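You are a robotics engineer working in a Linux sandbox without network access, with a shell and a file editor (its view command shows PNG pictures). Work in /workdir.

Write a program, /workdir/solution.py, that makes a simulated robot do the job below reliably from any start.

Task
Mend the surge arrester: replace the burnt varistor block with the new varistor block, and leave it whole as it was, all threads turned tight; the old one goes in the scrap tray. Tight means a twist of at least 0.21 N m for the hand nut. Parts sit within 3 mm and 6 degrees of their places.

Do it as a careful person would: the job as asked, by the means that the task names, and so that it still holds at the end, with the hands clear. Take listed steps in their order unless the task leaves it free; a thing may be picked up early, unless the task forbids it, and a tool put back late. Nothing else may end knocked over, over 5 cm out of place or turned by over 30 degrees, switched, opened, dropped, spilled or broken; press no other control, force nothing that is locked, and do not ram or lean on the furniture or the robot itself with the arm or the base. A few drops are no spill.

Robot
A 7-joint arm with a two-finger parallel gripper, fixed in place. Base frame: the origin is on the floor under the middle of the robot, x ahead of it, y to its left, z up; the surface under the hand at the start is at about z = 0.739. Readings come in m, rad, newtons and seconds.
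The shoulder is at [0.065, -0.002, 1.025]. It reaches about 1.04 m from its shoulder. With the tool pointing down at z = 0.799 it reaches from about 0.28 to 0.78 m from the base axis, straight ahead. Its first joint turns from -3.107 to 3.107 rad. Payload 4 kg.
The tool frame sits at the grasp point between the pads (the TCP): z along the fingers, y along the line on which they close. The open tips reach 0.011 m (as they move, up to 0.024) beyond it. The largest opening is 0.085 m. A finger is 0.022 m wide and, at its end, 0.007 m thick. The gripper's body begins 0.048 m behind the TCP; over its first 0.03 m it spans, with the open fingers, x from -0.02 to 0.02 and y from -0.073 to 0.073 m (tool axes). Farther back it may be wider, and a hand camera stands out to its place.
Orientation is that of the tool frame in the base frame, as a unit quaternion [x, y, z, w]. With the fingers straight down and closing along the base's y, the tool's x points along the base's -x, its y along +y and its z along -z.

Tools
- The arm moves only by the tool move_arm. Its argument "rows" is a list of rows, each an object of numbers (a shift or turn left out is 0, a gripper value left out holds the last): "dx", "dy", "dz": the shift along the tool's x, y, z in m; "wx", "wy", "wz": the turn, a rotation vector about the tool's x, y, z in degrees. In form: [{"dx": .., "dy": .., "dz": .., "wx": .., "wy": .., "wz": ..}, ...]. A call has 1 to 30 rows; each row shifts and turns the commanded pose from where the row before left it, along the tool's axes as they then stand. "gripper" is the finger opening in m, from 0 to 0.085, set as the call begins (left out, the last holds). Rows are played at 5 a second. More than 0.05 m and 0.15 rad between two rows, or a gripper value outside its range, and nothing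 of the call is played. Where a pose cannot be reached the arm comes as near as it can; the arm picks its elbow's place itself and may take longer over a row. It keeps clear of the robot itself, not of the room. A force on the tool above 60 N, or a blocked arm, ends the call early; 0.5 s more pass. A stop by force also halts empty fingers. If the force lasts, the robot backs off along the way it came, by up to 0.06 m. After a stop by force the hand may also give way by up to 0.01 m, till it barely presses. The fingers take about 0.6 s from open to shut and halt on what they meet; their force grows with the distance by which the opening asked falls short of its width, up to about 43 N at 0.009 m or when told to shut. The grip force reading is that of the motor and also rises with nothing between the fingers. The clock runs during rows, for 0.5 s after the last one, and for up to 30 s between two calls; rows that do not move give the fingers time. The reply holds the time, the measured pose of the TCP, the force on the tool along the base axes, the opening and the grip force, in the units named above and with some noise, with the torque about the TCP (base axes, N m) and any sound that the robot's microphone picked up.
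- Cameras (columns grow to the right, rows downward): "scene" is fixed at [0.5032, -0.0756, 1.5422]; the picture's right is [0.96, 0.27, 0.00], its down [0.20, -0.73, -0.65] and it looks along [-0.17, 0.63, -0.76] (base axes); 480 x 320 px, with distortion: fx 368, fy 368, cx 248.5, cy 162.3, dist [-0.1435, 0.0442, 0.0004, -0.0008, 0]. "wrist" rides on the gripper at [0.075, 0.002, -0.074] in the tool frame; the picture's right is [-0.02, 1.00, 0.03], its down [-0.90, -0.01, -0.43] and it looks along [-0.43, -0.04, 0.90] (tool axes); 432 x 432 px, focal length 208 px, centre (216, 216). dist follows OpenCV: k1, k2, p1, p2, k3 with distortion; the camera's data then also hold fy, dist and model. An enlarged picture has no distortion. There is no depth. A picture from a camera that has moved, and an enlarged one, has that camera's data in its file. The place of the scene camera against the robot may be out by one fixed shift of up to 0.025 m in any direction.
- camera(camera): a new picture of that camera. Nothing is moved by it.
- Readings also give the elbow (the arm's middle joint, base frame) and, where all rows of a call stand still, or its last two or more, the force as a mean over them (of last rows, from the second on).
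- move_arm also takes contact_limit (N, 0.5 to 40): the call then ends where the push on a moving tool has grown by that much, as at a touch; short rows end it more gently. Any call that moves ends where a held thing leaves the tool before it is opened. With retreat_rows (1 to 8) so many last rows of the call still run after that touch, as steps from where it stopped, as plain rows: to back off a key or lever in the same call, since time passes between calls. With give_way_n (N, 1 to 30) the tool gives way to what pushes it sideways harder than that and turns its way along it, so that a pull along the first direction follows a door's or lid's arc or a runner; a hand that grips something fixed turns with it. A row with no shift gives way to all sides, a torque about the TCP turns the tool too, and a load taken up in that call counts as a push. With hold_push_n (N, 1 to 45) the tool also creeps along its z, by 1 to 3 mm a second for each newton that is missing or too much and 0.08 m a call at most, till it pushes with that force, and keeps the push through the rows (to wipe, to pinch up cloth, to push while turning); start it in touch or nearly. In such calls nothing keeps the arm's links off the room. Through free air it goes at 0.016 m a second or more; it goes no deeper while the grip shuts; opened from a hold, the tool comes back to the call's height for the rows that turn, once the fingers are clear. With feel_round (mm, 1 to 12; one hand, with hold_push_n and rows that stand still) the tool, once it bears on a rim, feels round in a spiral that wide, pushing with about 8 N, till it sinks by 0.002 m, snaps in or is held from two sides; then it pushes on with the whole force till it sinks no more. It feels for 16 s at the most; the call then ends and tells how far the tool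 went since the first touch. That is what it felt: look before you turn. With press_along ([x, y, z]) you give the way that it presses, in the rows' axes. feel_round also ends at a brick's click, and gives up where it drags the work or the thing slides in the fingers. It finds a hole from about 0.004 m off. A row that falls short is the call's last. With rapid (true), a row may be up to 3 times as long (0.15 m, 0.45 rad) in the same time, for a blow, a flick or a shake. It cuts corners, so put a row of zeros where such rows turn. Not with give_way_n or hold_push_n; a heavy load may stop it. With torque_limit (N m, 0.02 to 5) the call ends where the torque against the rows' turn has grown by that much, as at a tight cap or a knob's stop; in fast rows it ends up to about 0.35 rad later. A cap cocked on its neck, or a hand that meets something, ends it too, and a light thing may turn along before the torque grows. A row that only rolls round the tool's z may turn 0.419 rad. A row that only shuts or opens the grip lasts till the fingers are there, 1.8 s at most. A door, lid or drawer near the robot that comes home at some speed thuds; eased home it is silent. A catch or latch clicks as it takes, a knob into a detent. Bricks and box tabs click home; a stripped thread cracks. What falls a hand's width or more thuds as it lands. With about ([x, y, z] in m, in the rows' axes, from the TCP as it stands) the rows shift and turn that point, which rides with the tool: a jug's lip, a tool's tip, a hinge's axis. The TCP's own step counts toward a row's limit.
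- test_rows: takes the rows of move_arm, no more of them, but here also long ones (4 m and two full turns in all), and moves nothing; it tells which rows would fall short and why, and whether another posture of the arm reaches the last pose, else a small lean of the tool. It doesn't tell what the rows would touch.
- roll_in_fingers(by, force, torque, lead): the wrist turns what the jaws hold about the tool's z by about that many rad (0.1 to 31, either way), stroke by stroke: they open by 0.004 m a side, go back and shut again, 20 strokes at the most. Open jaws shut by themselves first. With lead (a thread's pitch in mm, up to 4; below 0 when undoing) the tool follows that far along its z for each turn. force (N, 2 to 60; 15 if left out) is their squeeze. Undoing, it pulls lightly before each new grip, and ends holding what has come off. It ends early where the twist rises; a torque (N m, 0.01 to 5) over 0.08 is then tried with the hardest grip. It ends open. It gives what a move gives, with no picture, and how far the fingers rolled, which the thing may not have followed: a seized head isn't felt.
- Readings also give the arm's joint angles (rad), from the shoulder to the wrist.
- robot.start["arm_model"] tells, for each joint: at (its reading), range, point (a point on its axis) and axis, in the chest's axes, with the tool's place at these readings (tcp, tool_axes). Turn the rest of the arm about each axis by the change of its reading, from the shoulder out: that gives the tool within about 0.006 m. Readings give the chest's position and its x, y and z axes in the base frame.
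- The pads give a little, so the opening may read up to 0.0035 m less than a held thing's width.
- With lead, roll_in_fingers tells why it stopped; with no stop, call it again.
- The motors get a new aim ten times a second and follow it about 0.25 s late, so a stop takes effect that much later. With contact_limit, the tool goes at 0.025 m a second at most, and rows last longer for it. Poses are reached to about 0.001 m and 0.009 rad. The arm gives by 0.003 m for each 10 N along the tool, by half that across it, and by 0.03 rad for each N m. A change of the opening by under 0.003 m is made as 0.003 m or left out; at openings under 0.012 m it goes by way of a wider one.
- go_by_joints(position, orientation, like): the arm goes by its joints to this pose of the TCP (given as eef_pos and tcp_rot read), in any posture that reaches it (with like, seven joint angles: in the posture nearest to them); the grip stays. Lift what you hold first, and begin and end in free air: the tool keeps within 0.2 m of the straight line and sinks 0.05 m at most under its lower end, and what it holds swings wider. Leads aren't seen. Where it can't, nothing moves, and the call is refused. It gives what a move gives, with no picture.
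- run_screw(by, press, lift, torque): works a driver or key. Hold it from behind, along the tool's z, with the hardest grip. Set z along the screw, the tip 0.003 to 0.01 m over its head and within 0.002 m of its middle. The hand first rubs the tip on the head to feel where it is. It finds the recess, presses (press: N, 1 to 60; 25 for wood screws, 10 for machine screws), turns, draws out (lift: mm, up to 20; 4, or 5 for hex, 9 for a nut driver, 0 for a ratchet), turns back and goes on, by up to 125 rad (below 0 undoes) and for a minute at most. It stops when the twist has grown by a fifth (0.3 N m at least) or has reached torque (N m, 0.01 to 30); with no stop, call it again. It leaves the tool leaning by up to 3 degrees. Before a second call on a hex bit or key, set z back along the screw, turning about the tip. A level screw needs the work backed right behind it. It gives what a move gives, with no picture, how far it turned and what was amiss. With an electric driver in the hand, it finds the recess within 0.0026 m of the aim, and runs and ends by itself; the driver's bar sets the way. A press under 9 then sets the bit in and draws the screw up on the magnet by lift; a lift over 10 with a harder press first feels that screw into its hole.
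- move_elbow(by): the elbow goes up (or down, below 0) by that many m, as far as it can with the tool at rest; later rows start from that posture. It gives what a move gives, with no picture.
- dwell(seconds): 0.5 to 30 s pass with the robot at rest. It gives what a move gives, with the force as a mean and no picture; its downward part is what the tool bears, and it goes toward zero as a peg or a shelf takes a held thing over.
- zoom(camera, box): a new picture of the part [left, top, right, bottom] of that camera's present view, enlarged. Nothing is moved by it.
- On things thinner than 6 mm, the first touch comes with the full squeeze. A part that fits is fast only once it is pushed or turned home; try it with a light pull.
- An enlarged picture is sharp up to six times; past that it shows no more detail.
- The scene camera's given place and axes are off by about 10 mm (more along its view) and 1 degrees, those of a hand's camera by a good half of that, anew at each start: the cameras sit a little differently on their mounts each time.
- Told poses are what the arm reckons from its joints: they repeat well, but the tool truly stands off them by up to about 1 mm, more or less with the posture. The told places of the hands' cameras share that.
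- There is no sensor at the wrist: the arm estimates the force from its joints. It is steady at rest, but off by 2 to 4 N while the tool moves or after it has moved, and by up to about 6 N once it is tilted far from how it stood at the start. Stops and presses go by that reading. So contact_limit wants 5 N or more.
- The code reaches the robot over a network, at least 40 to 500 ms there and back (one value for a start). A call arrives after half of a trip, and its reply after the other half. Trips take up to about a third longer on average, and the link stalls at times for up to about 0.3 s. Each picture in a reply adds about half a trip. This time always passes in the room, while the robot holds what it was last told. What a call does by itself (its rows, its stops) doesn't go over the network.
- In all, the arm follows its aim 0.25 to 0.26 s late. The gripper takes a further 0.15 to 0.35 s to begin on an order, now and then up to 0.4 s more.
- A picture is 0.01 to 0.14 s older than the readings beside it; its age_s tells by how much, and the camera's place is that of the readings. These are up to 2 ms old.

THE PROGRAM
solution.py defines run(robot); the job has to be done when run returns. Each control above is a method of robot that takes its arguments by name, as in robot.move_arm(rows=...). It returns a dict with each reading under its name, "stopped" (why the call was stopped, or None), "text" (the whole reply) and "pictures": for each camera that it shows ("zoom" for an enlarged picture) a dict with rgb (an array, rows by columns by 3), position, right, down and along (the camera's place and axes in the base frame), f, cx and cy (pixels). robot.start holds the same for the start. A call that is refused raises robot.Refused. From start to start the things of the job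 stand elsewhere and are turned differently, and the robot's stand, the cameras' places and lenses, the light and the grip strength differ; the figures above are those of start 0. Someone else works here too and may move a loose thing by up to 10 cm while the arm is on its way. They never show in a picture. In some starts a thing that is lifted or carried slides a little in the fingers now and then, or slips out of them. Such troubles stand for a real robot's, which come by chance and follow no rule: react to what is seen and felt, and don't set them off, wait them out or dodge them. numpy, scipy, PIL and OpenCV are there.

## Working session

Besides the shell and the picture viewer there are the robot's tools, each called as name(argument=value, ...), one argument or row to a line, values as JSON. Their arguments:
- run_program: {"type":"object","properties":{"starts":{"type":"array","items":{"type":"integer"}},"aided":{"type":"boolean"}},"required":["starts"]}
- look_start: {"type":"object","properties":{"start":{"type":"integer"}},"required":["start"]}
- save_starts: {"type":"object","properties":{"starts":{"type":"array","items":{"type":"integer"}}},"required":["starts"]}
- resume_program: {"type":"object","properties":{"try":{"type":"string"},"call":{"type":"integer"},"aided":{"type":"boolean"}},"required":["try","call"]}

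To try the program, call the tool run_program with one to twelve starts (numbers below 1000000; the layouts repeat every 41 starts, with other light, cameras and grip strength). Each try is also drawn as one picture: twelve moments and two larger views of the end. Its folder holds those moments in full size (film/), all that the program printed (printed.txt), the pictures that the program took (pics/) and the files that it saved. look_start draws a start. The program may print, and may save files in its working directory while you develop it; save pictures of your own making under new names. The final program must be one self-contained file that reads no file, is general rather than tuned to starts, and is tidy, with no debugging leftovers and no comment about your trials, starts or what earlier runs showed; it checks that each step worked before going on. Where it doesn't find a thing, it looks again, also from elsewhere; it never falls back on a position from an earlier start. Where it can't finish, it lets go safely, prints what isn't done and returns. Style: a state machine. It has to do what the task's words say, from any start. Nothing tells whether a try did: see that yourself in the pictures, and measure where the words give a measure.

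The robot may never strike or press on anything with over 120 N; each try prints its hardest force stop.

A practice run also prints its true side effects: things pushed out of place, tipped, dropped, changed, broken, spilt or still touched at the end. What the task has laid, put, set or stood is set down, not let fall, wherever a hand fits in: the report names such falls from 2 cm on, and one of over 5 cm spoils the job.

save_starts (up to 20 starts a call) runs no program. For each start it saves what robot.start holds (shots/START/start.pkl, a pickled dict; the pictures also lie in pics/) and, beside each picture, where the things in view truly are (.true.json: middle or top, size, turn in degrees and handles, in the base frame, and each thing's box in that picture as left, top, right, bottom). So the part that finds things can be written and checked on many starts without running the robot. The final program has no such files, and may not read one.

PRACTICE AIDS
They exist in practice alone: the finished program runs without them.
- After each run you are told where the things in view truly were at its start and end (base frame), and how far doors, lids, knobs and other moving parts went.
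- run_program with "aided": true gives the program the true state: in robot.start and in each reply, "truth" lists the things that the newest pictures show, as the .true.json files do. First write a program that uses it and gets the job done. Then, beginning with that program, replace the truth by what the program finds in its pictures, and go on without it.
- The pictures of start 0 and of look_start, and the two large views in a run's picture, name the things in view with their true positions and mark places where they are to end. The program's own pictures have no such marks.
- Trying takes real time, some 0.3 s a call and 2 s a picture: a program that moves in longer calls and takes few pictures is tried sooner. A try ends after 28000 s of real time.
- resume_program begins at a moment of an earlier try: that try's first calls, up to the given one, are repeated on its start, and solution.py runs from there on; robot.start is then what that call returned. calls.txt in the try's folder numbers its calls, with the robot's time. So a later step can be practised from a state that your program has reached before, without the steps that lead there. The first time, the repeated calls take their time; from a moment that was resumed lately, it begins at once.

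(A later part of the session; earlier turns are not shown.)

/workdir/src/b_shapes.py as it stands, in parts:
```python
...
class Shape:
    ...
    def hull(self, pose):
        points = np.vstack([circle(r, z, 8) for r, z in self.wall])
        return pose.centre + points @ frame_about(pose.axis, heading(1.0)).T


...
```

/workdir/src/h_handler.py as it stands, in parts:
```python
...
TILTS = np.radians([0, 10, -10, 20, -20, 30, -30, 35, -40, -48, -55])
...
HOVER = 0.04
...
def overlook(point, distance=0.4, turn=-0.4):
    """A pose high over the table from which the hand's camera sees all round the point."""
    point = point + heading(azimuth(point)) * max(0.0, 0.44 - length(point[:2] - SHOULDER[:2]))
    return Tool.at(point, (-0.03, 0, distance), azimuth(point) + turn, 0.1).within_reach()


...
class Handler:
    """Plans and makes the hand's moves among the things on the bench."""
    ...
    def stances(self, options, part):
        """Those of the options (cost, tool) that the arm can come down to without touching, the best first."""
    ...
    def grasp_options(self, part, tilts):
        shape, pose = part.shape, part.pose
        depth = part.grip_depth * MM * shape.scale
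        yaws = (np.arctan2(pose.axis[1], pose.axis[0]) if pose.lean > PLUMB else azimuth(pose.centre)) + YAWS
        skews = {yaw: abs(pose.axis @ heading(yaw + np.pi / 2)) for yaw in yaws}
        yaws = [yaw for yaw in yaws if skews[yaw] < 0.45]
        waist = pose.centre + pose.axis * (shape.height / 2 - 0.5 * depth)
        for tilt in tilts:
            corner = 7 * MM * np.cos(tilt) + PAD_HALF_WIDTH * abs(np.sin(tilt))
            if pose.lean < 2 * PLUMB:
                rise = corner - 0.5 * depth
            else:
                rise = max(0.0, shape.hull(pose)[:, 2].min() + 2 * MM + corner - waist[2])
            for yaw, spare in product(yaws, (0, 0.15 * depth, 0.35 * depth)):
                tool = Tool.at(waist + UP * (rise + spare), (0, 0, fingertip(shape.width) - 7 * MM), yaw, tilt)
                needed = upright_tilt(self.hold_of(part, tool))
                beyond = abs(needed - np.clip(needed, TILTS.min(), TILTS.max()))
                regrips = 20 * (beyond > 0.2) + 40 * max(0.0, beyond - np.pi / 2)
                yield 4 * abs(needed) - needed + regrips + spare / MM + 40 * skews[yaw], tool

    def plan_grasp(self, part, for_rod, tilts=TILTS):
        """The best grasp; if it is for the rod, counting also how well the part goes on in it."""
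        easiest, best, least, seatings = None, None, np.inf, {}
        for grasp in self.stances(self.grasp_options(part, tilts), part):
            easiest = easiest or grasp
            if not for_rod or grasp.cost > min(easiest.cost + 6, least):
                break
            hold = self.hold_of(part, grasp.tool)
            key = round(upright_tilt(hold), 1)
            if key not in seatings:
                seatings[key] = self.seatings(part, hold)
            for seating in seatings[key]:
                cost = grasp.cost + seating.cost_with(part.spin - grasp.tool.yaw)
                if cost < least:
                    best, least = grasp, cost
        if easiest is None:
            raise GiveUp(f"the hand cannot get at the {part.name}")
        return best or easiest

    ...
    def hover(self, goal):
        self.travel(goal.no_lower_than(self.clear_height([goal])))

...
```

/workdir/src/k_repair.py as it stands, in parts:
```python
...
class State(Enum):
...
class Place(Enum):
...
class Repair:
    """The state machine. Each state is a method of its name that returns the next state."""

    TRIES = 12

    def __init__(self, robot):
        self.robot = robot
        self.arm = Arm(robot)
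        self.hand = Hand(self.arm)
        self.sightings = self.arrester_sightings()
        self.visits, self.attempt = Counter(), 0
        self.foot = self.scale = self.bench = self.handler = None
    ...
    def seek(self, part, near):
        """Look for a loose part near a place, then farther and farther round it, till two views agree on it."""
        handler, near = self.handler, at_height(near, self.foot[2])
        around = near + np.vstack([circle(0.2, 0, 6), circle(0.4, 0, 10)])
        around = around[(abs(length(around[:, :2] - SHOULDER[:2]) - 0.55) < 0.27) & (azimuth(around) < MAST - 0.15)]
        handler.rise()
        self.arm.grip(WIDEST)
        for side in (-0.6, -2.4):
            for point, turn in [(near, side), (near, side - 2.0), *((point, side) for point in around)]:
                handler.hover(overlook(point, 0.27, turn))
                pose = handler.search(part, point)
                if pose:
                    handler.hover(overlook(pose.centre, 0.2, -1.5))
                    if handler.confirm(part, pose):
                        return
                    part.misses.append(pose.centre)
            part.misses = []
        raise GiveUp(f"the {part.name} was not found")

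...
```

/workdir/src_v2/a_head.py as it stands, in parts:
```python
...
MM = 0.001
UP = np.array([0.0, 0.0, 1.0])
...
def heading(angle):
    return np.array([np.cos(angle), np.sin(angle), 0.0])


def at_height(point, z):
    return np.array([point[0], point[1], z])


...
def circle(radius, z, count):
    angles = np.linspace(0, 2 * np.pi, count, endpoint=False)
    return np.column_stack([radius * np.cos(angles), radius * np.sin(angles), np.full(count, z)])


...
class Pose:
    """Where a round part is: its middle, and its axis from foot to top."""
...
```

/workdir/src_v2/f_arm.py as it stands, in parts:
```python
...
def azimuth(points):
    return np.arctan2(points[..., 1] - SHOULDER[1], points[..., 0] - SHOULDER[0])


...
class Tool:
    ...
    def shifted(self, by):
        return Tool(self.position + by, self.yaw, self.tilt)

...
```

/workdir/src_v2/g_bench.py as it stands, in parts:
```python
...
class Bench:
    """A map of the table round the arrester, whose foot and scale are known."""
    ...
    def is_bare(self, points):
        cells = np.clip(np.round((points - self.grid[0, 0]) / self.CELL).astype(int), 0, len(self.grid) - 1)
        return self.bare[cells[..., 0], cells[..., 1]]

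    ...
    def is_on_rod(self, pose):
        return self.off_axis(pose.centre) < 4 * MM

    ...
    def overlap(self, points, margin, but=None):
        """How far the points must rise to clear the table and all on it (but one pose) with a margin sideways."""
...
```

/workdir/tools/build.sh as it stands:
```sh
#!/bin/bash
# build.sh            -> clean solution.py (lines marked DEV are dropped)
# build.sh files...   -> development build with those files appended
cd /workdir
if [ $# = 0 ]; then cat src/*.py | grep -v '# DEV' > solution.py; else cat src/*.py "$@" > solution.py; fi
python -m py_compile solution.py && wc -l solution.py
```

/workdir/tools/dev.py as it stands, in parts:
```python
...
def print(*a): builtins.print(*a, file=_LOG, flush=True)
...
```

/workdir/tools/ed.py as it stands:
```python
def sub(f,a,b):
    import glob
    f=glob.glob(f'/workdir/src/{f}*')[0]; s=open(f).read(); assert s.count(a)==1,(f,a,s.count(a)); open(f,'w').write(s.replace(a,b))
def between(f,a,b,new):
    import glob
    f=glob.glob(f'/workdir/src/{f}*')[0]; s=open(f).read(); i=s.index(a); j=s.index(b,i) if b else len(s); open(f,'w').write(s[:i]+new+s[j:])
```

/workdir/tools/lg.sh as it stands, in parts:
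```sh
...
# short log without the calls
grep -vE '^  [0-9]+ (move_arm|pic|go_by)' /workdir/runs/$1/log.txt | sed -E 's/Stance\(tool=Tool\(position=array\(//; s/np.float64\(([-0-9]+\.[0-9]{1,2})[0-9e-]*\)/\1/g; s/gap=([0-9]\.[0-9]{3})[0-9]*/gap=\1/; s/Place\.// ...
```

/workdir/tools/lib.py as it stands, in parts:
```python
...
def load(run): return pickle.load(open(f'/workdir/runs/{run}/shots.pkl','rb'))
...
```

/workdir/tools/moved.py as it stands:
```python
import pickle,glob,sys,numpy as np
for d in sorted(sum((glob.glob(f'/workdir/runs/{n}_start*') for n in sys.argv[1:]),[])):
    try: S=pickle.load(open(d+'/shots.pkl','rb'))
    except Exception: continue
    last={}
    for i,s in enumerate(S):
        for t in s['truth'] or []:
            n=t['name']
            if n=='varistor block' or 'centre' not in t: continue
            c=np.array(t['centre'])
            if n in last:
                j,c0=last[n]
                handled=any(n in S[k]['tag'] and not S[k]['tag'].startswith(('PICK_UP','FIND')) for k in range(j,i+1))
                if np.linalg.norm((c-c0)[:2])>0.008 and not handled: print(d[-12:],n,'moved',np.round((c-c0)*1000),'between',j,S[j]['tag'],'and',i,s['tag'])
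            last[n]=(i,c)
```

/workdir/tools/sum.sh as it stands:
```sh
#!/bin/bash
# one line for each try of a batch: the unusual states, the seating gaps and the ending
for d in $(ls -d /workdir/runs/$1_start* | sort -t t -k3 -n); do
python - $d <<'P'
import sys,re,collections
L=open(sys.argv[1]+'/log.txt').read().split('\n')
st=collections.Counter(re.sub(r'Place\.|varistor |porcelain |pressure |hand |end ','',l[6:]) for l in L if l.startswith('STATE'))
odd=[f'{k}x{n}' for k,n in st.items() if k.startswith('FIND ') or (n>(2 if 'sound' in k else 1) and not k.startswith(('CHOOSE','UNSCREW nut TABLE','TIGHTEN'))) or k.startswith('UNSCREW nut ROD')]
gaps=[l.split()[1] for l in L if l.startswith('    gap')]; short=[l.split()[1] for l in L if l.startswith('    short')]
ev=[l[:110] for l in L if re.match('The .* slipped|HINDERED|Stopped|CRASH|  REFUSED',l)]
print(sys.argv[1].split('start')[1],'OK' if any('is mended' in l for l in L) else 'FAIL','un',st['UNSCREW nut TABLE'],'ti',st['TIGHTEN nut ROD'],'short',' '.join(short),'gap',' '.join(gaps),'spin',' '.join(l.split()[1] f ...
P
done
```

```bash
cd /workdir && python - <<'P'
import sys; sys.path.insert(0,'tools')
from ed import *
sub('h_','''    def plan_grasp(self, part, for_rod, tilts=TILTS):
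        """The best grasp; if it is for the rod, counting also how well the part goes on in it."""
        easiest, best, least, seatings = None, None, np.inf, {}
        for grasp in self.stances(self.grasp_options(part, tilts), part):
''','''    def is_screened(self, part, pose, tool):
        """Whether something stands between the part at this pose and the camera on the tool."""
        top = at_height(pose.centre, part.shape.hull(pose)[:, 2].max())
        sight = np.linspace(top, tool.position + tool.axes @ self.hand.lens.position, 30)[4:]
        return self.bench.overlap(sight, 3 * MM, but=part.pose) > 0

    def plan_grasp(self, part, for_rod, tilts=TILTS):
        """The best grasp with the part in sight; if it is for the rod, counting also how well it goes on so."""
        easiest, best, least, seatings = None, None, np.inf, {}
        for grasp in self.stances(self.grasp_options(part, tilts), part):
            if not self.bench.is_on_rod(part.pose) and self.is_screened(part, part.pose, grasp.tool.shifted(UP * HOVER)):
                continue
''')
sub('h_','''        return self.bench.overlap(sight, 3 * MM, but=part.pose) > 0
''','''        return not self.bench.is_on_rod(pose) and self.bench.overlap(sight, 3 * MM, but=part.pose) > 0
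''')
sub('h_','if not self.bench.is_on_rod(part.pose) and self.is_screened','if self.is_screened')
sub('k_','''                    handler.hover(overlook(pose.centre, 0.2, -1.5))
''','''                    views = [overlook(pose.centre, 0.2, turn) for turn in (-1.5, -3.0, -0.3, -4.5)]
                    handler.hover(min(views, key=lambda tool: handler.is_screened(part, pose, tool)))
''')
P
tools/build.sh tools/dev.py
```

```text
1557 solution.py
```

run_program(
  starts=[59,205,206,207,208,209,210,211,212,213,214,215],
  aided=true,
)

```text
start 59: the program ran to its end; ended at 702 s after 207 calls; force stops 0; side effects: none; picture: runs/027_start59/film.png
truly, at the start (base frame, m): varistor block middle [0.139, 0.501, 0.745], turned 67.0 degrees; porcelain housing middle [0.018, 0.609, 0.802], turned -6.0 degrees; end plate middle [0.018, 0.609, 0.847], turned -6.0 degrees; hand nut middle [0.018, 0.609, 0.864], turned 88.0 degrees; scrap tray top [0.346, 0.585, 0.737], turned 18.0 degrees
truly, at the end (base frame, m): porcelain housing middle [0.018, 0.609, 0.802], turned -6.0 degrees; end plate middle [0.019, 0.609, 0.847], turned -10.0 degrees; hand nut middle [0.018, 0.609, 0.861], turned -67.0 degrees; burnt varistor block middle [0.348, 0.587, 0.749], turned -21.0 degrees; scrap tray top [0.346, 0.585, 0.737], turned 18.0 degrees; scrap tray middle [0.346, 0.585, 0.748], turned 18.0 degrees

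start 205: the program ran to its end; ended at 684 s after 220 calls; force stops 0; side effects: none; picture: runs/027_start205/film.png
truly, at the start (base frame, m): varistor block middle [0.408, 0.442, 0.751], turned -158.0 degrees; porcelain housing middle [0.331, 0.532, 0.807], turned -41.0 degrees; end plate middle [0.331, 0.532, 0.853], turned -41.0 degrees; hand nut middle [0.331, 0.532, 0.869], turned -28.0 degrees; scrap tray top [0.584, 0.378, 0.743], turned -34.0 degrees; scrap tray middle [0.584, 0.378, 0.754], turned -34.0 degrees
truly, at the end (base frame, m): porcelain housing middle [0.33, 0.533, 0.807], turned -41.0 degrees; end plate middle [0.331, 0.533, 0.853], turned -41.0 degrees; hand nut middle [0.331, 0.532, 0.867], turned 43.0 degrees; burnt varistor block middle [0.586, 0.379, 0.755], turned -128.0 degrees; scrap tray top [0.584, 0.378, 0.743], turned -34.0 degrees; scrap tray middle [0.584, 0.378, 0.754], turned -34.0 degrees

start 206: the program ran to its end; ended at 846 s after 250 calls; force stops 0; side effects: none; picture: runs/027_start206/film.png
truly, at the start (base frame, m): varistor block middle [0.349, 0.461, 0.75], turned -31.0 degrees; porcelain housing middle [0.286, 0.566, 0.809], turned -39.0 degrees; end plate middle [0.286, 0.566, 0.856], turned -39.0 degrees; hand nut middle [0.286, 0.566, 0.873], turned 115.0 degrees; scrap tray top [0.468, 0.342, 0.742], turned 170.0 degrees; scrap tray middle [0.468, 0.342, 0.753], turned 170.0 degrees
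truly, at the end (base frame, m): porcelain housing middle [0.285, 0.567, 0.809], turned -39.0 degrees; end plate middle [0.285, 0.567, 0.856], turned -38.0 degrees; hand nut middle [0.286, 0.566, 0.871], turned 23.0 degrees; burnt varistor block middle [0.468, 0.341, 0.754], turned -67.0 degrees; scrap tray top [0.468, 0.342, 0.742], turned 170.0 degrees; scrap tray middle [0.468, 0.342, 0.754], turned 170.0 degrees

start 207: the program ran to its end; ended at 876 s after 246 calls; force stops 0; side effects: none; picture: runs/027_start207/film.png
truly, at the start (base frame, m): varistor block middle [0.255, 0.396, 0.742], turned -95.0 degrees; porcelain housing middle [0.165, 0.585, 0.8], turned -34.0 degrees; end plate middle [0.165, 0.585, 0.847], turned -34.0 degrees; hand nut middle [0.165, 0.585, 0.864], turned 88.0 degrees; scrap tray top [0.343, 0.492, 0.735], turned -70.0 degrees; scrap tray middle [0.343, 0.492, 0.747], turned -70.0 degrees
truly, at the end (base frame, m): porcelain housing middle [0.165, 0.585, 0.8], turned -34.0 degrees; end plate middle [0.165, 0.586, 0.847], turned -34.0 degrees; hand nut middle [0.165, 0.585, 0.861], turned -55.0 degrees; burnt varistor block middle [0.346, 0.494, 0.747], turned -54.0 degrees; scrap tray top [0.343, 0.492, 0.735], turned -70.0 degrees; scrap tray middle [0.343, 0.492, 0.747], turned -70.0 degrees

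start 208: the program ran to its end; ended at 1431 s after 486 calls; force stops 0; side effects: none; picture: runs/027_start208/film.png
truly, at the start (base frame, m): varistor block middle [0.415, 0.647, 0.741], turned -39.0 degrees; porcelain housing middle [0.347, 0.6, 0.796], turned -41.0 degrees; end plate middle [0.347, 0.6, 0.841], turned -41.0 degrees; hand nut middle [0.347, 0.6, 0.855], turned -41.0 degrees; scrap tray top [0.513, 0.398, 0.734], turned -54.0 degrees; scrap tray middle [0.513, 0.398, 0.745], turned -54.0 degrees
truly, at the end (base frame, m): porcelain housing middle [0.347, 0.6, 0.796], turned -166.0 degrees; end plate middle [0.347, 0.6, 0.841], turned -41.0 degrees; hand nut middle [0.347, 0.6, 0.855], turned -101.0 degrees; burnt varistor block middle [0.513, 0.4, 0.745], turned -64.0 degrees; scrap tray top [0.513, 0.398, 0.734], turned -54.0 degrees; scrap tray middle [0.513, 0.398, 0.745], turned -54.0 degrees
truly, parts that move: proving unit power switch turns from -18 (shut) to 18 (open) degrees: -18 at the start, -18 to -18 on the way, -18 at the end

start 209: the program ran to its end; ended at 714 s after 204 calls; force stops 0; side effects: none; picture: runs/027_start209/film.png
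truly, at the start (base frame, m): varistor block middle [0.481, -0.376, 0.758], turned -19.0 degrees; porcelain housing middle [0.642, -0.081, 0.817], turned -102.0 degrees; end plate middle [0.642, -0.081, 0.864], turned -102.0 degrees; hand nut middle [0.642, -0.081, 0.881], turned 77.0 degrees; scrap tray top [0.52, -0.208, 0.75], turned -130.0 degrees; scrap tray middle [0.52, -0.208, 0.762], turned -130.0 degrees
truly, at the end (base frame, m): porcelain housing middle [0.643, -0.08, 0.817], turned -102.0 degrees; end plate middle [0.643, -0.08, 0.864], turned -101.0 degrees; hand nut middle [0.642, -0.081, 0.879], turned -134.0 degrees; burnt varistor block middle [0.522, -0.211, 0.762], turned -111.0 degrees; scrap tray top [0.52, -0.208, 0.75], turned -130.0 degrees; scrap tray middle [0.52, -0.208, 0.762], turned -130.0 degrees

start 210: the program ran to its end; ended at 833 s after 241 calls; force stops 0; side effects: none; picture: runs/027_start210/film.png
truly, at the start (base frame, m): varistor block middle [0.632, -0.043, 0.762], turned -121.0 degrees; porcelain housing middle [0.63, 0.142, 0.825], turned -85.0 degrees; end plate middle [0.63, 0.142, 0.876], turned -85.0 degrees; hand nut middle [0.63, 0.142, 0.892], turned -85.0 degrees; scrap tray top [0.636, -0.187, 0.753], turned 11.0 degrees
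truly, at the end (base frame, m): porcelain housing middle [0.631, 0.144, 0.825], turned -85.0 degrees; end plate middle [0.63, 0.142, 0.876], turned -86.0 degrees; hand nut middle [0.63, 0.142, 0.892], turned -130.0 degrees; burnt varistor block middle [0.638, -0.188, 0.766], turned -117.0 degrees; scrap tray top [0.636, -0.187, 0.753], turned 11.0 degrees; scrap tray middle [0.636, -0.187, 0.764], turned 11.0 degrees

start 211: the program ran to its end; ended at 890 s after 254 calls; force stops 0; side effects: none; picture: runs/027_start211/film.png
truly, at the start (base frame, m): varistor block middle [0.482, -0.012, 0.762], turned -40.0 degrees; porcelain housing middle [0.591, 0.025, 0.822], turned -96.0 degrees; end plate middle [0.591, 0.025, 0.871], turned -96.0 degrees; hand nut middle [0.591, 0.025, 0.886], turned -96.0 degrees; scrap tray top [0.542, -0.231, 0.754], turned -28.0 degrees
truly, at the end (base frame, m): porcelain housing middle [0.591, 0.025, 0.822], turned -97.0 degrees; end plate middle [0.591, 0.025, 0.871], turned -98.0 degrees; hand nut middle [0.591, 0.025, 0.886], turned -43.0 degrees; burnt varistor block middle [0.545, -0.234, 0.766], turned -124.0 degrees; scrap tray top [0.542, -0.231, 0.754], turned -28.0 degrees; scrap tray middle [0.542, -0.231, 0.766], turned -28.0 degrees

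start 212: the program ran to its end; ended at 983 s after 271 calls; force stops 0; side effects: none; picture: runs/027_start212/film.png
truly, at the start (base frame, m): varistor block middle [0.492, 0.307, 0.749], turned 0.0 degrees; porcelain housing middle [0.336, 0.505, 0.81], turned -40.0 degrees; end plate middle [0.336, 0.505, 0.86], turned -40.0 degrees; hand nut middle [0.336, 0.505, 0.876], turned -40.0 degrees; scrap tray top [0.316, 0.363, 0.74], turned -31.0 degrees; scrap tray middle [0.316, 0.363, 0.752], turned -31.0 degrees
truly, at the end (base frame, m): porcelain housing middle [0.335, 0.505, 0.81], turned -40.0 degrees; end plate middle [0.336, 0.504, 0.86], turned -39.0 degrees; hand nut middle [0.336, 0.505, 0.876], turned -85.0 degrees; burnt varistor block middle [0.318, 0.364, 0.753], turned -69.0 degrees; scrap tray top [0.316, 0.363, 0.74], turned -31.0 degrees; scrap tray middle [0.316, 0.363, 0.752], turned -31.0 degrees

start 213: the program ran to its end; ended at 760 s after 233 calls; force stops 0; side effects: none; picture: runs/027_start213/film.png
truly, at the start (base frame, m): varistor block middle [0.542, -0.084, 0.757], turned 46.0 degrees; porcelain housing middle [0.642, 0.188, 0.819], turned -76.0 degrees; end plate middle [0.642, 0.188, 0.869], turned -76.0 degrees; hand nut middle [0.642, 0.188, 0.884], turned -76.0 degrees; scrap tray top [0.65, -0.032, 0.749], turned -77.0 degrees
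truly, at the end (base frame, m): porcelain housing middle [0.642, 0.188, 0.819], turned -76.0 degrees; end plate middle [0.642, 0.188, 0.868], turned -77.0 degrees; hand nut middle [0.642, 0.188, 0.884], turned -39.0 degrees; burnt varistor block middle [0.654, -0.033, 0.761], turned -112.0 degrees; scrap tray top [0.65, -0.032, 0.749], turned -77.0 degrees; scrap tray middle [0.65, -0.032, 0.76], turned -77.0 degrees

start 214: the program ran to its end; ended at 831 s after 206 calls; force stops 0; side effects: none; picture: runs/027_start214/film.png
truly, at the start (base frame, m): varistor block middle [0.316, 0.496, 0.749], turned 144.0 degrees; porcelain housing middle [0.316, 0.639, 0.805], turned -42.0 degrees; end plate middle [0.316, 0.639, 0.85], turned -42.0 degrees; hand nut middle [0.316, 0.639, 0.865], turned 174.0 degrees; scrap tray top [0.396, 0.371, 0.742], turned 144.0 degrees; scrap tray middle [0.396, 0.371, 0.752], turned 144.0 degrees
truly, at the end (base frame, m): porcelain housing middle [0.315, 0.637, 0.805], turned -43.0 degrees; end plate middle [0.316, 0.638, 0.85], turned -42.0 degrees; hand nut middle [0.316, 0.639, 0.864], turned 54.0 degrees; burnt varistor block middle [0.397, 0.373, 0.753], turned -137.0 degrees; scrap tray top [0.397, 0.372, 0.742], turned 144.0 degrees; scrap tray middle [0.397, 0.372, 0.752], turned 144.0 degrees

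start 215: the program ran to its end; ended at 728 s after 233 calls; force stops 0; side effects: none; picture: runs/027_start215/film.png
truly, at the start (base frame, m): varistor block middle [0.187, 0.394, 0.761], turned 117.0 degrees; porcelain housing middle [0.273, 0.523, 0.818], turned -43.0 degrees; end plate middle [0.273, 0.523, 0.864], turned -43.0 degrees; hand nut middle [0.273, 0.523, 0.878], turned -43.0 degrees; scrap tray top [0.448, 0.382, 0.753], turned -13.0 degrees; scrap tray middle [0.448, 0.382, 0.765], turned -13.0 degrees
truly, at the end (base frame, m): porcelain housing middle [0.273, 0.523, 0.818], turned -43.0 degrees; end plate middle [0.273, 0.524, 0.864], turned -43.0 degrees; hand nut middle [0.273, 0.523, 0.878], turned -139.0 degrees; burnt varistor block middle [0.45, 0.383, 0.765], turned -127.0 degrees; scrap tray top [0.448, 0.382, 0.753], turned -13.0 degrees; scrap tray middle [0.448, 0.382, 0.765], turned -13.0 degrees; leaflet middle [0.465, 0.672, 0.878], turned -40.0 degrees
```

```bash
cd /workdir && N=$(ls runs | tail -1 | cut -c1-3); tools/sum.sh $N | sed -E 's/short.*spin/spin/'
```

```text
59 OK un 3 ti 4 spin nan -0.0 -0.0 1.0 nan [] [] CPU 31
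205 OK un 3 ti 3 spin nan -0.0 0.0 -0.0 nan ['PICK_UP plate TABLEx2', 'LIFT plate TABLEx2', 'SET_DOWN plate TABLEx2', 'FIND plate TABLEx1'] ['The end plate slipped out of the fingers.'] CPU 34
206 OK un 3 ti 4 spin nan 0.0 0.0 0.0 0.0 nan ['PICK_UP nut RODx2', 'FIND nut RODx1'] [] CPU 46
207 OK un 3 ti 4 spin nan 0.0 0.0 0.0 0.0 nan ['FIND sound block RODx1'] [] CPU 39
208 OK un 3 ti 3 spin nan -1.0 0.0 -1.0 -0.0 nan ['PICK_UP housing TABLEx2', 'LIFT housing TABLEx2', 'FIND housing TABLEx1', 'PUT_ON new block RODx2', 'PICK_UP housing RODx11', 'LIFT housing RODx5', 'PUT_ON housing RODx3', 'FIND housing RODx9', 'SET_DOWN housing RODx3'] ['The porcelain housing slipped out of the fingers.', 'The porcelain housing slipped out of the fingers.', 'The porcelain housing slipped out of the fingers.', 'The porcelain housing slipped out of the fingers.'] CPU 256
209 OK un 3 ti 3 spin nan -0.0 -0.0 0.0 nan [] [] CPU 29
210 OK un 4 ti 4 spin nan 0.0 -1.0 0.0 -0.0 nan [] [] CPU 38
211 OK un 4 ti 3 spin nan 0.0 0.0 -0.0 -0.0 nan ['PICK_UP plate RODx2', 'LIFT plate RODx2', 'PUT_ON plate RODx2', 'FIND plate RODx1'] ['The end plate slipped out of the fingers.'] CPU 43
212 OK un 4 ti 4 spin nan -0.0 0.0 -0.0 -0.0 -0.0 nan [] [] CPU 40
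213 OK un 3 ti 3 spin nan -0.0 -0.0 0.0 -0.0 nan [] [] CPU 37
214 OK un 4 ti 3 spin nan 0.0 -0.0 0.0 nan [] [] CPU 34
215 OK un 3 ti 3 spin nan -0.0 0.0 0.0 0.0 nan [] [] CPU 36
```

```bash
cd /workdir && awk '/STATE PICK_UP porcelain housing Place.TABLE/{f=1} /STATE CHOOSE porcelain housing Place.TABLE/{f=0} /STATE PICK_UP porcelain housing Place.ROD/{f=1} /STATE CHOOSE porcelain housing Place.ROD/{f=0} f' runs/027_start208/log.txt | grep -E 'STATE|confirm|slipped|grasp|hold|left the|examine|short|release|free' | sed -E 's/np.float64//g; s/porcelain housing//; s/Stance\(tool=Tool\(position=array//; s/([0-9]\.[0-9]{3})[0-9]+/\1/g; s/ q \[[^]]*\]//; s/Pose\(centre=array//; s/axis=array//; s/ +/ /g' | cut -c1-150 | head -130
```

```text
STATE PICK_UP Place.TABLE
 grasp ([0.343, 0.599, 0.841]), yaw=(0.077), tilt=(0.174)), gap=(0.061), cost=(0.533)) -1.05
 confirm [ 0.540 0.145 -0.810] 0.5 0.46
STATE LIFT Place.TABLE
 75 move_arm 13 {'contact_limit': 25} t 319.9 p [0.344, 0.600, 0.938] F [-0.4, 0.0, -1.7] g 0.029 stopped in row 10: the held thing left the tool; the
The slipped out of the fingers.
STATE FIND Place.TABLE
 confirm [ 0.621 0.883 -4.098] 0.48 0.44
STATE PICK_UP Place.TABLE
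 grasp ([0.343, 0.599, 0.840]), yaw=(0.077), tilt=(0.174)), gap=(0.061), cost=(0.533)) -1.05
 confirm [0.499 0.792 0.356] 0.5 0.46
STATE LIFT Place.TABLE
 hold [-0.682 -0.060 -0.279] 0.52 [-0.837 -0.108 0.019] 0.003 0.53
STATE SET_DOWN Place.TABLE
 release ([0.138, 0.575, 0.816]), yaw=(0.384), tilt=(0.170)), gap=(0.061), cost=(0.010))
 confirm [ 0.090 0.150 -0.006] 0.6 0.52
STATE PICK_UP Place.ROD
 grasp ([0.137, 0.575, 0.813]), yaw=(0.385), tilt=(0.174)), gap=(0.061), cost=(0.533)) -1.05
 confirm [-0.105 0.006 -0.004] 0.58 0.52
STATE LIFT Place.ROD
 hold [-0.433 -0.092 -0.089] 0.58 [-0.467 -0.079 0.093] 0.004 0.59
STATE PUT_ON Place.ROD
 200 move_arm 16 t 537.2 p [0.138, 0.575, 0.905] F [0.0, 0.5, -0.2] g 0.029 stopped in row 4: the held thing left the tool; the commanded pose is now 
The slipped out of the fingers.
STATE FIND Place.ROD
 examine [0.36 0.36 0.36 0. 0. ] [0.45 0.45 0.45 0.35 0.35] ([0.099, 0.648, 0.751]), ([-0.518, 0.852, 0.070]))
 confirm [-0.353 1.337 -0.002] 0.56 0.45
STATE PICK_UP Place.ROD
 grasp ([0.084, 0.668 , 0.776]), yaw=(-4.166), tilt=(0.174)), gap=(0.061), cost=(26.300)) -5.7
 confirm [ 0.263 -0.948 -0.001 ] 0.36 0.25
 free [ 1.017 -1.221 -1.961 ] [-0.496 0.868 -0.018] 0.54
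STATE LIFT Place.ROD
 hold [0.108 0.938 0.51 ] 0.44 [-1.247 1.069 1.601] 0.019 0.47
STATE PUT_ON Place.ROD
STATE SET_DOWN Place.ROD
 release ([0.166, 0.571, 0.779 ]), yaw=(-0.139), tilt=(0.193)), gap=(0.061), cost=(30.105))
 218 move_arm 30 t 575.7 p [0.103, 0.646, 0.814] F [0.6, -1.1, 0.0] g 0.029 stopped in row 10: the held thing left the tool; the commanded pose is now
The slipped out of the fingers.
STATE FIND Place.ROD
 examine [0.55 0.55 0.31 0.55 0.31] [0.66 0.66 0.39 0.66 0.39] ([0.103, 0.621, 0.754]), ([-0.912, 0.408, 0.019]))
 confirm [ 0.087 -0.220 -0. ] 0.6 0.35
STATE PICK_UP Place.ROD
 grasp ([0.063, 0.632, 0.767]), yaw=(-3.169), tilt=(-0.959)), gap=(0.061), cost=(17.971)) -4.73
 confirm [-0.473 -0.942 -0.004] 0.53 0.36
 free [ 0.674 -1.137 -2.096 ] [-0.907 0.419 0.004 ] 0.64
STATE FIND Place.ROD
 examine [0.57 0.57 0.27 0.57 0. ] [0.68 0.68 0.38 0.68 0.21] ([0.105, 0.610, 0.753]), ([-0.915, 0.402, 0.009]))
 confirm [ 0.061 0.160 -0.003] 0.57 0.37
STATE PICK_UP Place.ROD
 grasp ([0.064, 0.621, 0.766]), yaw=(-3.162), tilt=(-0.959)), gap=(0.061), cost=(17.853)) -4.73
 confirm [-0.888 -0.482 -0.001] 0.55 0.36
 free [ 0.453 -0.677 -1.772] [-0.911 0.411 0.003] 0.65
STATE FIND Place.ROD
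 examine [0. 0.56 0.28 0.56 0.29] [0.3 0.63 0.37 0.63 0.37] ([0.110, 0.610, 0.753]), ([-0.927, 0.373 , 0.007]))
 examine [0.48 0.48 0.26 0.48 0.25] [0.7 0.7 0.39 0.7 0.39] ([0.111, 0.608, 0.754]), ([-0.924, 0.380, -0.001]))
 confirm [-0.984 0.041 -0.002 ] 0.53 0.38
STATE PICK_UP Place.ROD
 grasp ([0.070, 0.622, 0.766]), yaw=(-3.270), tilt=(-0.959)), gap=(0.061), cost=(14.904)) -4.82
 confirm [-1.179 -0.416 -0.002] 0.51 0.34
 free [ 0.154 -0.490 -1.942] [-0.924 0.380 0.003] 0.64
STATE FIND Place.ROD
 examine [0.58 0.58 0.29 0.58 0.58] [0.64 0.64 0.38 0.64 0.65] ([0.113 , 0.611, 0.753]), ([-0.934, 0.355, 0.010]))
 confirm [ 0.178 -0.147 -0.002] 0.56 0.37
STATE PICK_UP Place.ROD
 grasp ([0.071, 0.621, 0.766]), yaw=(-3.243), tilt=(-0.959)), gap=(0.061), cost=(13.450)) -4.8
 confirm [-0.738 -0.554 -0.002] 0.51 0.31
 free [ 0.858 -0.932 -2.539] [-0.930 0.365 0.002] 0.65
STATE FIND Place.ROD
 examine [0.57 0.57 0.24 0.57 0. ] [0.7 0.7 0.4 0.7 0.15] ([0.116, 0.609, 0.754]), ([-0.949, 0.314, 0.002 ]))
 confirm [-0.985 -0.065 -0.001] 0.54 0.39
STATE PICK_UP Place.ROD
 grasp ([0.073, 0.620, 0.766]), yaw=(-3.199), tilt=(-0.959)), gap=(0.061), cost=(12.928)) -4.75
 confirm [-0.990 -0.547 -0.001 ] 0.52 0.38
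 free [ 0.343 -0.731 -1.939 ] [-0.947 0.321 0.004] 0.65
STATE FIND Place.ROD
 examine [0.6 0.6 0.27 0.6 0. ] [0.68 0.68 0.38 0.68 0.24] ([0.116, 0.611, 0.753]), ([-0.952, 0.305, 0.006]))
 confirm [ 0.57 0.267 -0.002] 0.55 0.36
STATE PICK_UP Place.ROD
 grasp ([0.075, 0.620, 0.766]), yaw=(-3.190), tilt=(-0.959)), gap=(0.061), cost=(12.912)) -4.74
 confirm [-1.094 -0.496 -0.001] 0.52 0.35
 free [ 0.187 -0.654 -1.853] [-0.948 0.315 0.004] 0.65
STATE FIND Place.ROD
 examine [0.6 0.6 0.22 0.6 0. ] [0.71 0.71 0.39 0.71 0.15] ([0.119, 0.610, 0.754]), ([-0.957, 0.287, 0.002]))
 confirm [-0.749 0.228 -0.003] 0.53 0.34
STATE PICK_UP Place.ROD
 grasp ([0.076, 0.622, 0.766]), yaw=(-3.302), tilt=(-0.959)), gap=(0.061), cost=(11.256)) -4.85
 confirm [-1.044 -0.911 -0.000] 0.52 0.35
 free [ 0.298 -1.039 -1.841] [-0.956 0.291 0.003] 0.64
STATE LIFT Place.ROD
 hold [ 1.140 -0.258 -0.419] 0.2 [ 0.988 -0.316 -0.091] 0.004 0.2
STATE SET_DOWN Place.ROD
 release ([0.131, 0.572, 0.814]), yaw=(0.384), tilt=(0.606)), gap=(0.061), cost=(0.012))
 400 move_arm 30 t 1105.0 p [0.077, 0.621, 0.830] F [-0.1, 0.7, 2.0] g 0.029 stopped in row 4: the held thing left the tool; the commanded pose is now
The slipped out of the fingers.
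STATE FIND Place.ROD
 examine [0.63 0.63 0.27 0.63 0.27] [0.68 0.68 0.38 0.68 0.38] ([0.111 , 0.596, 0.753]), ([-0.959, 0.280, 0.008]))
 confirm [0.518 0.076 0.000] 0.57 0.37
STATE PICK_UP Place.ROD
 grasp ([0.069, 0.605, 0.766]), yaw=(-3.294), tilt=(-0.959)), gap=(0.061), cost=(8.039)) -4.85
 confirm [-0.251 -0.666 -0.005] 0.52 0.37
 free [ 0.362 -0.811 -1.576] [-0.957 0.287 0.003] 0.64
STATE LIFT Place.ROD
 hold [ 1.474 -0.507 -0.822] 0.18 [ 1.850 -0.603 -1.018] 0.013 0.18
STATE SET_DOWN Place.ROD
 release ([0.131, 0.572, 0.814]), yaw=(0.384), tilt=(0.608)), gap=(0.061), cost=(0.012))
 hold [0.719 0.213 1.055] 0.19 [ 1.085 -0.518 -0.580] 0.009 0.2
 confirm [-1.920 2.533 -0.003] 0.51 0.45
STATE PICK_UP Place.ROD
 grasp ([0.137, 0.582, 0.813]), yaw=(-1.181), tilt=(0.174)), gap=(0.061), cost=(0.847)) -2.62
 confirm [ 0.118 -0.408 -0.002] 0.64 0.44
STATE LIFT Place.ROD
 hold [-0.237 -0.081 0.293] 0.62 [-0.263 -0.074 0.422] 0.003 0.62
STATE PUT_ON Place.ROD
 hold [0.253 0.334 0.031] 0.54 [0.364 0.312 0.082] 0.006 0.57
 short -0.8 of 100.9 ([0.343, 0.599, 0.842]), yaw=(0.208), tilt=(0.168)), gap=(0.061), cost=(0.015))
 confirm [ 0.896 0.046 -0.942] 0.52 0.47
```

```bash
cd /workdir && grep -n -A14 'cost=np.float64(17.85' runs/027_start208/log.txt | sed -E 's/np.float64//g; s/([0-9]\.[0-9]{4})[0-9]+/\1/g' | cut -c1-260; grep MAP runs/027_start208/log.txt | cut -c1-330; rm -f v/a.png; python - <<'P'
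import pickle
S=pickle.load(open('/workdir/runs/027_start208/shots.pkl','rb'))
print([(i,s['tag'][:4]) for i,s in enumerate(S) if 'housing' in s['tag']][8:40])
P
```

```text
398:    grasp Stance(tool=Tool(position=array([0.0644, 0.6213, 0.7667]), yaw=(-3.1628), tilt=(-0.9599)), gap=(0.0613), cost=(17.8534)) -4.73
399-  244 move_arm 1 {'gripper': 0.061} t 638.3 p [0.0537, 0.6089, 0.9533] F [0.9, 0.2, 1.5] g 0.0611 q [1.24, 1.08, -1.3, 0.93, 1.11, 1.72, 1.03]  
400-  245 move_arm 30  t 645.0 p [0.0635, 0.6219, 0.8213] F [-1.1, 0.1, 0.1] g 0.0611 q [1.88, 1.27, -0.19, 0.81, 1.01, 1.63, -2.26]  
401-  246 move_arm 3  t 646.2 p [0.0636, 0.622, 0.8062] F [0.2, 0.2, 1.0] g 0.0611 q [1.88, 1.3, -0.19, 0.81, 1.01, 1.62, -2.27]  
402-  247 pic 70 0.0606
403-    confirm porcelain housing [-0.8884 -0.4826 -0.0019] 0.55 0.36
404-    free [ 0.4533 -0.6775 -1.7724] [-0.9114  0.4115  0.0039] 0.65
405-  248 move_arm 3  t 647.8 p [0.065, 0.6206, 0.7902] F [-0.5, 0.8, 2.7] g 0.0611 q [1.88, 1.32, -0.18, 0.8, 1.01, 1.61, -2.28]  
406-  249 move_arm 8 {'contact_limit': 7} t 650.0 p [0.065, 0.6204, 0.7644] F [-1.5, 0.8, 1.5] g 0.0611 q [1.89, 1.37, -0.18, 0.79, 1.01, 1.58, -2.31]  
407-  250 move_arm 1 {'gripper': 0.029} t 651.3 p [0.0648, 0.6206, 0.7648] F [-2.0, 1.0, 2.2] g 0.0455 q [1.89, 1.36, -0.18, 0.79, 1.01, 1.58, -2.31]  
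408-  251 move_arm 1 {'gripper': 0.061} t 652.5 p [0.0659, 0.6205, 0.7646] F [-1.2, 0.0, 1.2] g 0.0617 q [1.89, 1.36, -0.18, 0.8, 1.01, 1.58, -2.31]  
409-STATE FIND porcelain housing Place.ROD
410-  252 move_arm 5  t 654.1 p [0.0655, 0.6208, 0.8423] F [0.0, 0.9, 0.3] g 0.0617 q [1.88, 1.24, -0.19, 0.83, 1.02, 1.65, -2.24]  
411-  253 move_arm 1 {'gripper': 0.085} t 655.3 p [0.0655, 0.6208, 0.8421] F [-0.1, 0.9, 0.3] g 0.0851 q [1.88, 1.24, -0.19, 0.83, 1.02, 1.65, -2.24]  
412-  254 move_arm 30  t 662.0 p [0.0682, 0.5758, 0.9664] F [0.8, 0.0, -0.9] g 0.0851 q [1.03, 1.08, -1.44, 1.06, 0.98, 1.66, 1.13]  
STATE MAP  None
MAP [0.3467 0.5999 0.7303] Rectangle(centre=array([0.513 , 0.3986, 0.7303]), yaw=np.float64(0.6287962352384916), half=array([0.0635, 0.0718])) Rectangle(centre=array([0.5445, 0.7732, 0.7303]), yaw=np.float64(0.8050281668073842), half=array([0.1   , 0.2275]))
[(57, 'LIFT'), (58, 'FIND'), (59, 'FIND'), (60, 'FIND'), (61, 'PICK'), (62, 'LIFT'), (63, 'FIND'), (64, 'FIND'), (65, 'FIND'), (66, 'PICK'), (67, 'FIND'), (68, 'FIND'), (69, 'FIND'), (70, 'PICK'), (71, 'FIND'), (72, 'FIND'), (73, 'FIND'), (74, 'FIND'), (75, 'FIND'), (76, 'FIND'), (77, 'FIND'), (78, 'FIND'), (79, 'FIND'), (80, 'FIND'), (81, 'FIND'), (82, 'FIND'), (83, 'FIND'), (84, 'FIND'), (85, 'FIND'), (86, 'PICK'), (87, 'FIND'), (88, 'FIND')]
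```

```bash
cd /workdir && python - <<'P'
import sys; sys.path.insert(0,'tools')
from ed import *
sub('h_','regrips + spare / MM + 40 * skews[yaw], tool','regrips + (spare + 2 * skews[yaw] * shape.height) / MM, tool')
sub('k_','TRIES = 12','TRIES = 20')
P
cat > tools/inj_crowd.py <<'P'


# ---- dev: the disc is left right beside the housing, and is then remembered 7 cm off
_fs, _sr, _ch = Bench.free_spot, Handler.sees_room, Repair.choose
def _fs2(self, part):
    if part.name != 'pressure disc' or _G.get('crowded'): return _fs(self, part)
    rnd = np.random.default_rng(int(abs(self.foot.sum()) * 1e6) + _G['n'])
    h = next(p for p in self.parts if 'housing' in p.name).pose.centre
    room = ndimage.distance_transform_edt(self.bare, self.CELL)
    for _ in range(200):
        d = heading(azimuth(h) - 1.2 + rnd.normal() * 0.9)
        spot = at_height(h, self.foot[2]) + d * (27.5 * MM * self.scale + rnd.uniform(0.022, 0.036))
        if self.is_bare(spot + circle(0.02, 0, 8)).all() and self.overlap(spot + circle(0.018, 0.001, 8), 0) < 0: break
    _G['away'] = d; print('CROWD', spot - h)
    return spot
def _sr2(self, spot, red):
    return (self.part.name == 'pressure disc' and not _G.get('crowded')) or _sr(self, spot, red)
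def _ch2(self):
    s = _ch(self)
    if self.part is self.disc and self.goal is Place.ROD and not _G.get('crowded'):
        _G['crowded'] = True; self.disc.pose = Pose(self.disc.pose.centre + 0.06 * _G['away'])
    if self.goal is Place.ROD and 'plate' in self.part.name: return State.DONE
    return s
Bench.free_spot, Handler.sees_room, Repair.choose = _fs2, _sr2, _ch2
P
tools/build.sh tools/dev.py tools/inj_crowd.py
```

```text
1581 solution.py
```

run_program(
  starts=[100,216,217,218,219,220],
  aided=true,
)

```text
start 100: the program ran to its end; ended at 511 s after 192 calls; force stops 0; side effects: none; picture: runs/028_start100/film.png
truly, at the start (base frame, m): varistor block middle [0.139, 0.501, 0.745], turned 67.0 degrees; porcelain housing middle [0.018, 0.609, 0.802], turned -6.0 degrees; end plate middle [0.018, 0.609, 0.847], turned -6.0 degrees; hand nut middle [0.018, 0.609, 0.864], turned 88.0 degrees; scrap tray top [0.346, 0.585, 0.737], turned 18.0 degrees
truly, at the end (base frame, m): pressure disc middle [0.018, 0.61, 0.836], turned -4.0 degrees; porcelain housing middle [0.018, 0.609, 0.802], turned -6.0 degrees; end plate middle [0.166, 0.595, 0.739], turned -21.0 degrees; hand nut middle [0.032, 0.462, 0.742], turned -92.0 degrees; burnt varistor block middle [0.346, 0.588, 0.749], turned -23.0 degrees; scrap tray top [0.345, 0.587, 0.737], turned 18.0 degrees; leaflet middle [0.074, 0.82, 0.87], turned -9.0 degrees; scrap tray middle [0.345, 0.587, 0.748], turned 18.0 degrees

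start 216: the program ran to its end; ended at 608 s after 209 calls; force stops 0; side effects: none; picture: runs/028_start216/film.png
truly, at the start (base frame, m): varistor block middle [0.352, 0.248, 0.748], turned 34.0 degrees; porcelain housing middle [0.441, 0.354, 0.805], turned -55.0 degrees; end plate middle [0.441, 0.354, 0.85], turned -55.0 degrees; hand nut middle [0.441, 0.354, 0.865], turned 133.0 degrees; scrap tray top [0.572, 0.238, 0.741], turned -103.0 degrees
truly, at the end (base frame, m): pressure disc middle [0.441, 0.354, 0.839], turned -55.0 degrees; porcelain housing middle [0.442, 0.356, 0.805], turned -54.0 degrees; end plate middle [0.303, 0.435, 0.743], turned -37.0 degrees; hand nut middle [0.365, 0.481, 0.746], turned 145.0 degrees; burnt varistor block middle [0.573, 0.238, 0.752], turned -133.0 degrees; scrap tray top [0.572, 0.238, 0.741], turned -103.0 degrees; scrap tray middle [0.572, 0.238, 0.752], turned -103.0 degrees; leaflet middle [0.601, 0.561, 0.867], turned -51.0 degrees
truly, parts that move: proving unit power switch turns from -18 (shut) to 18 (open) degrees: -18 at the start, -18 to -18 on the way, -18 at the end

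start 217: the program ran to its end; ended at 582 s after 188 calls; force stops 0; side effects: none; picture: runs/028_start217/film.png
truly, at the start (base frame, m): varistor block middle [0.607, -0.074, 0.744], turned -168.0 degrees; porcelain housing middle [0.664, 0.002, 0.8], turned -90.0 degrees; end plate middle [0.664, 0.002, 0.846], turned -90.0 degrees; hand nut middle [0.664, 0.002, 0.86], turned 42.0 degrees; scrap tray top [0.698, -0.261, 0.737], turned -87.0 degrees
truly, at the end (base frame, m): pressure disc middle [0.664, 0.003, 0.835], turned -2.0 degrees; porcelain housing middle [0.664, 0.002, 0.8], turned -91.0 degrees; end plate middle [0.622, 0.15, 0.739], turned -75.0 degrees; hand nut middle [0.52, 0.032, 0.741], turned -133.0 degrees; scrap tray top [0.698, -0.261, 0.737], turned -87.0 degrees; leaflet middle [0.89, 0.075, 0.869], turned -96.0 degrees; scrap tray middle [0.698, -0.261, 0.748], turned -87.0 degrees
truly, parts that move: proving unit power switch turns from -18 (shut) to 18 (open) degrees: -18 at the start, -18 to -18 on the way, -18 at the end

start 218: the program ran to its end; ended at 654 s after 206 calls; force stops 0; side effects: none; picture: runs/028_start218/film.png
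truly, at the start (base frame, m): varistor block middle [0.53, 0.037, 0.754], turned -146.0 degrees; porcelain housing middle [0.629, 0.122, 0.817], turned -82.0 degrees; end plate middle [0.629, 0.122, 0.867], turned -82.0 degrees; hand nut middle [0.629, 0.122, 0.882], turned -82.0 degrees; scrap tray top [0.679, -0.052, 0.746], turned -99.0 degrees
truly, at the end (base frame, m): pressure disc middle [0.629, 0.122, 0.854], turned -84.0 degrees; porcelain housing middle [0.629, 0.123, 0.817], turned -82.0 degrees; end plate middle [0.481, 0.193, 0.748], turned -70.0 degrees; hand nut middle [0.556, 0.266, 0.751], turned -66.0 degrees; burnt varistor block middle [0.683, -0.053, 0.758], turned -77.0 degrees; scrap tray top [0.679, -0.052, 0.746], turned -99.0 degrees; scrap tray middle [0.679, -0.052, 0.756], turned -99.0 degrees; leaflet middle [0.882, 0.075, 0.884], turned -82.0 degrees
truly, parts that move: proving unit power switch turns from -18 (shut) to 18 (open) degrees: -18 at the start, -18 to -18 on the way, -18 at the end

start 219: the program ran to its end; ended at 601 s after 202 calls; force stops 0; side effects: none; picture: runs/028_start219/film.png
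truly, at the start (base frame, m): varistor block middle [0.64, 0.457, 0.747], turned 115.0 degrees; porcelain housing middle [0.571, 0.399, 0.803], turned -58.0 degrees; end plate middle [0.571, 0.399, 0.849], turned -58.0 degrees; hand nut middle [0.571, 0.399, 0.863], turned -58.0 degrees; scrap tray top [0.559, 0.202, 0.739], turned 101.0 degrees; scrap tray middle [0.559, 0.202, 0.75], turned 101.0 degrees
truly, at the end (base frame, m): pressure disc middle [0.571, 0.4, 0.837], turned -57.0 degrees; porcelain housing middle [0.571, 0.399, 0.803], turned -58.0 degrees; end plate middle [0.413, 0.418, 0.741], turned -45.0 degrees; hand nut middle [0.436, 0.343, 0.744], turned 127.0 degrees; burnt varistor block middle [0.56, 0.203, 0.751], turned -69.0 degrees; scrap tray top [0.56, 0.203, 0.739], turned 101.0 degrees; scrap tray middle [0.56, 0.203, 0.75], turned 101.0 degrees; leaflet middle [0.813, 0.487, 0.872], turned -54.0 degrees

start 220: the program ran to its end; ended at 625 s after 239 calls; force stops 0; side effects: none; picture: runs/028_start220/film.png
truly, at the start (base frame, m): varistor block middle [0.559, 0.131, 0.744], turned -12.0 degrees; porcelain housing middle [0.417, 0.461, 0.802], turned -46.0 degrees; end plate middle [0.417, 0.461, 0.849], turned -46.0 degrees; hand nut middle [0.417, 0.461, 0.864], turned 179.0 degrees; scrap tray top [0.673, 0.208, 0.736], turned -50.0 degrees
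truly, at the end (base frame, m): pressure disc middle [0.416, 0.462, 0.837], turned -47.0 degrees; porcelain housing middle [0.417, 0.461, 0.802], turned -45.0 degrees; end plate middle [0.288, 0.552, 0.738], turned -31.0 degrees; hand nut middle [0.269, 0.41, 0.741], turned 13.0 degrees; burnt varistor block middle [0.675, 0.209, 0.748], turned 33.0 degrees; scrap tray top [0.673, 0.208, 0.736], turned -50.0 degrees; leaflet middle [0.586, 0.668, 0.873], turned -48.0 degrees; scrap tray middle [0.673, 0.208, 0.747], turned -50.0 degrees
```

```bash
cd /workdir && N=$(ls runs | tail -1 | cut -c1-3); tools/sum.sh $N | sed -E 's/short.*spin/spin/'; for d in runs/${N}_*; do echo $d; grep -E 'CROWD|confirm pressure' $d/log.txt | sed -E 's/confirm pressure disc \[.*\]//' | tr -s ' ' | tr '\n' ';'; echo; done
```

```text
100 OK un 3 ti 0 spin nan -2.0 -0.0 ['PICK_UP disc RODx3', 'FIND disc RODx2', 'LIFT disc RODx2'] ['  REFUSED go_by_joints it found no way there; nothing moved', '  REFUSED go_by_joints it found no way there; nothing moved', 'The pressure disc slipped out of the fingers.'] CPU 41
216 OK un 3 ti 0 spin nan 0.0 0.0 1.0 ['PICK_UP disc RODx2', 'FIND disc RODx1', 'PICK_UP housing RODx2', 'FIND housing RODx1'] [] CPU 46
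217 OK un 3 ti 0 spin nan -1.0 -1.0 ['PICK_UP disc TABLEx2', 'LIFT disc TABLEx2', 'SET_DOWN disc TABLEx2', 'FIND disc TABLEx1', 'PICK_UP disc RODx2', 'FIND disc RODx1'] ['The pressure disc slipped out of the fingers.'] CPU 41
218 OK un 4 ti 0 spin nan 0.0 -1.0 1.0 ['PICK_UP disc RODx2', 'FIND disc RODx1'] [] CPU 44
219 OK un 4 ti 0 spin nan 0.0 0.0 0.0 ['PICK_UP disc RODx2', 'FIND disc RODx1'] [] CPU 34
220 OK un 3 ti 0 spin nan 0.0 -1.0 0.0 ['PICK_UP disc TABLEx2', 'LIFT disc TABLEx2', 'SET_DOWN disc TABLEx2', 'FIND disc TABLEx1', 'PICK_UP disc RODx2', 'FIND disc RODx1', 'PICK_UP housing RODx2', 'FIND housing RODx1'] [] CPU 50
runs/028_start100
 0.73 0.65;CROWD [ 0.0391 0.0383 -0.0396]; 0.82 0.69; 0.06 0.01; 0.77 0.14; 0.86 0.67; 0.8 0.15; 0.82 0.41; 0.71 0.66;
runs/028_start216
 0.69 0.61;CROWD [ 0.0244 0.0456 -0.0395]; 0.87 0.55; -0.0 -0.0; 0.83 0.85; 0.79 0.86; 0.79 0.43;
runs/028_start217
 0.67 0.62;CROWD [-0.0315 -0.0394 -0.0393]; 0.71 0.67; 0.74 0.74;CROWD [ 0.0436 -0.0333 -0.0393]; 0.79 0.73; 0.07 0.0; 0.7 0.71; 0.76 0.59; 0.72 0.62;
runs/028_start218
 0.68 0.74;CROWD [ 0.0424 -0.031 -0.0435]; 0.73 0.63; 0.02 0.0; 0.73 0.81; 0.73 0.67; 0.71 0.65;
runs/028_start219
 0.71 0.67;CROWD [ 0.0518 0.0256 -0.0394]; 0.52 0.35; 0.0 0.0; 0.7 0.75; 0.74 0.63; 0.69 0.66;
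runs/028_start220
 0.76 0.65;CROWD [ 0.0534 -0.023 -0.0406]; 0.4 0.08; 0.76 0.11; 0.85 0.37;CROWD [-0.0581 -0.0211 -0.0406]; 0.86 0.79; 0.06 0.0; 0.81 0.17; 0.83 0.72; 0.72 0.6;
```

```bash
cd /workdir && for s in 216 220; do grep -B1 'STATE FIND porc' runs/028_start$s/log.txt | cut -c1-150; done; python tools/moved.py 028 027; tools/build.sh tools/dev.py
```

```text
    confirm porcelain housing [-0.3717  0.7988  0.0002] 0.0 0.0
STATE FIND porcelain housing Place.ROD
    confirm porcelain housing [-1.1522  0.9445 -0.0004] 0.0 0.0
STATE FIND porcelain housing Place.ROD
027_start206 hand nut moved [ 8. 59.  0.] between 36 SET_DOWN sound varistor block and 37 PICK_UP burnt varistor block
027_start208 porcelain housing moved [  1. -11.  -1.] between 66 PICK_UP porcelain housing and 67 FIND porcelain housing
028_start100 pressure disc moved [-19.   9.   0.] between 44 PICK_UP pressure disc and 45 FIND pressure disc
028_start216 porcelain housing moved [-70.  22.   0.] between 51 FIND pressure disc and 52 PICK_UP pressure disc
028_start220 porcelain housing moved [76. 52.  0.] between 34 FIND pressure disc and 35 PICK_UP pressure disc
1557 solution.py
```

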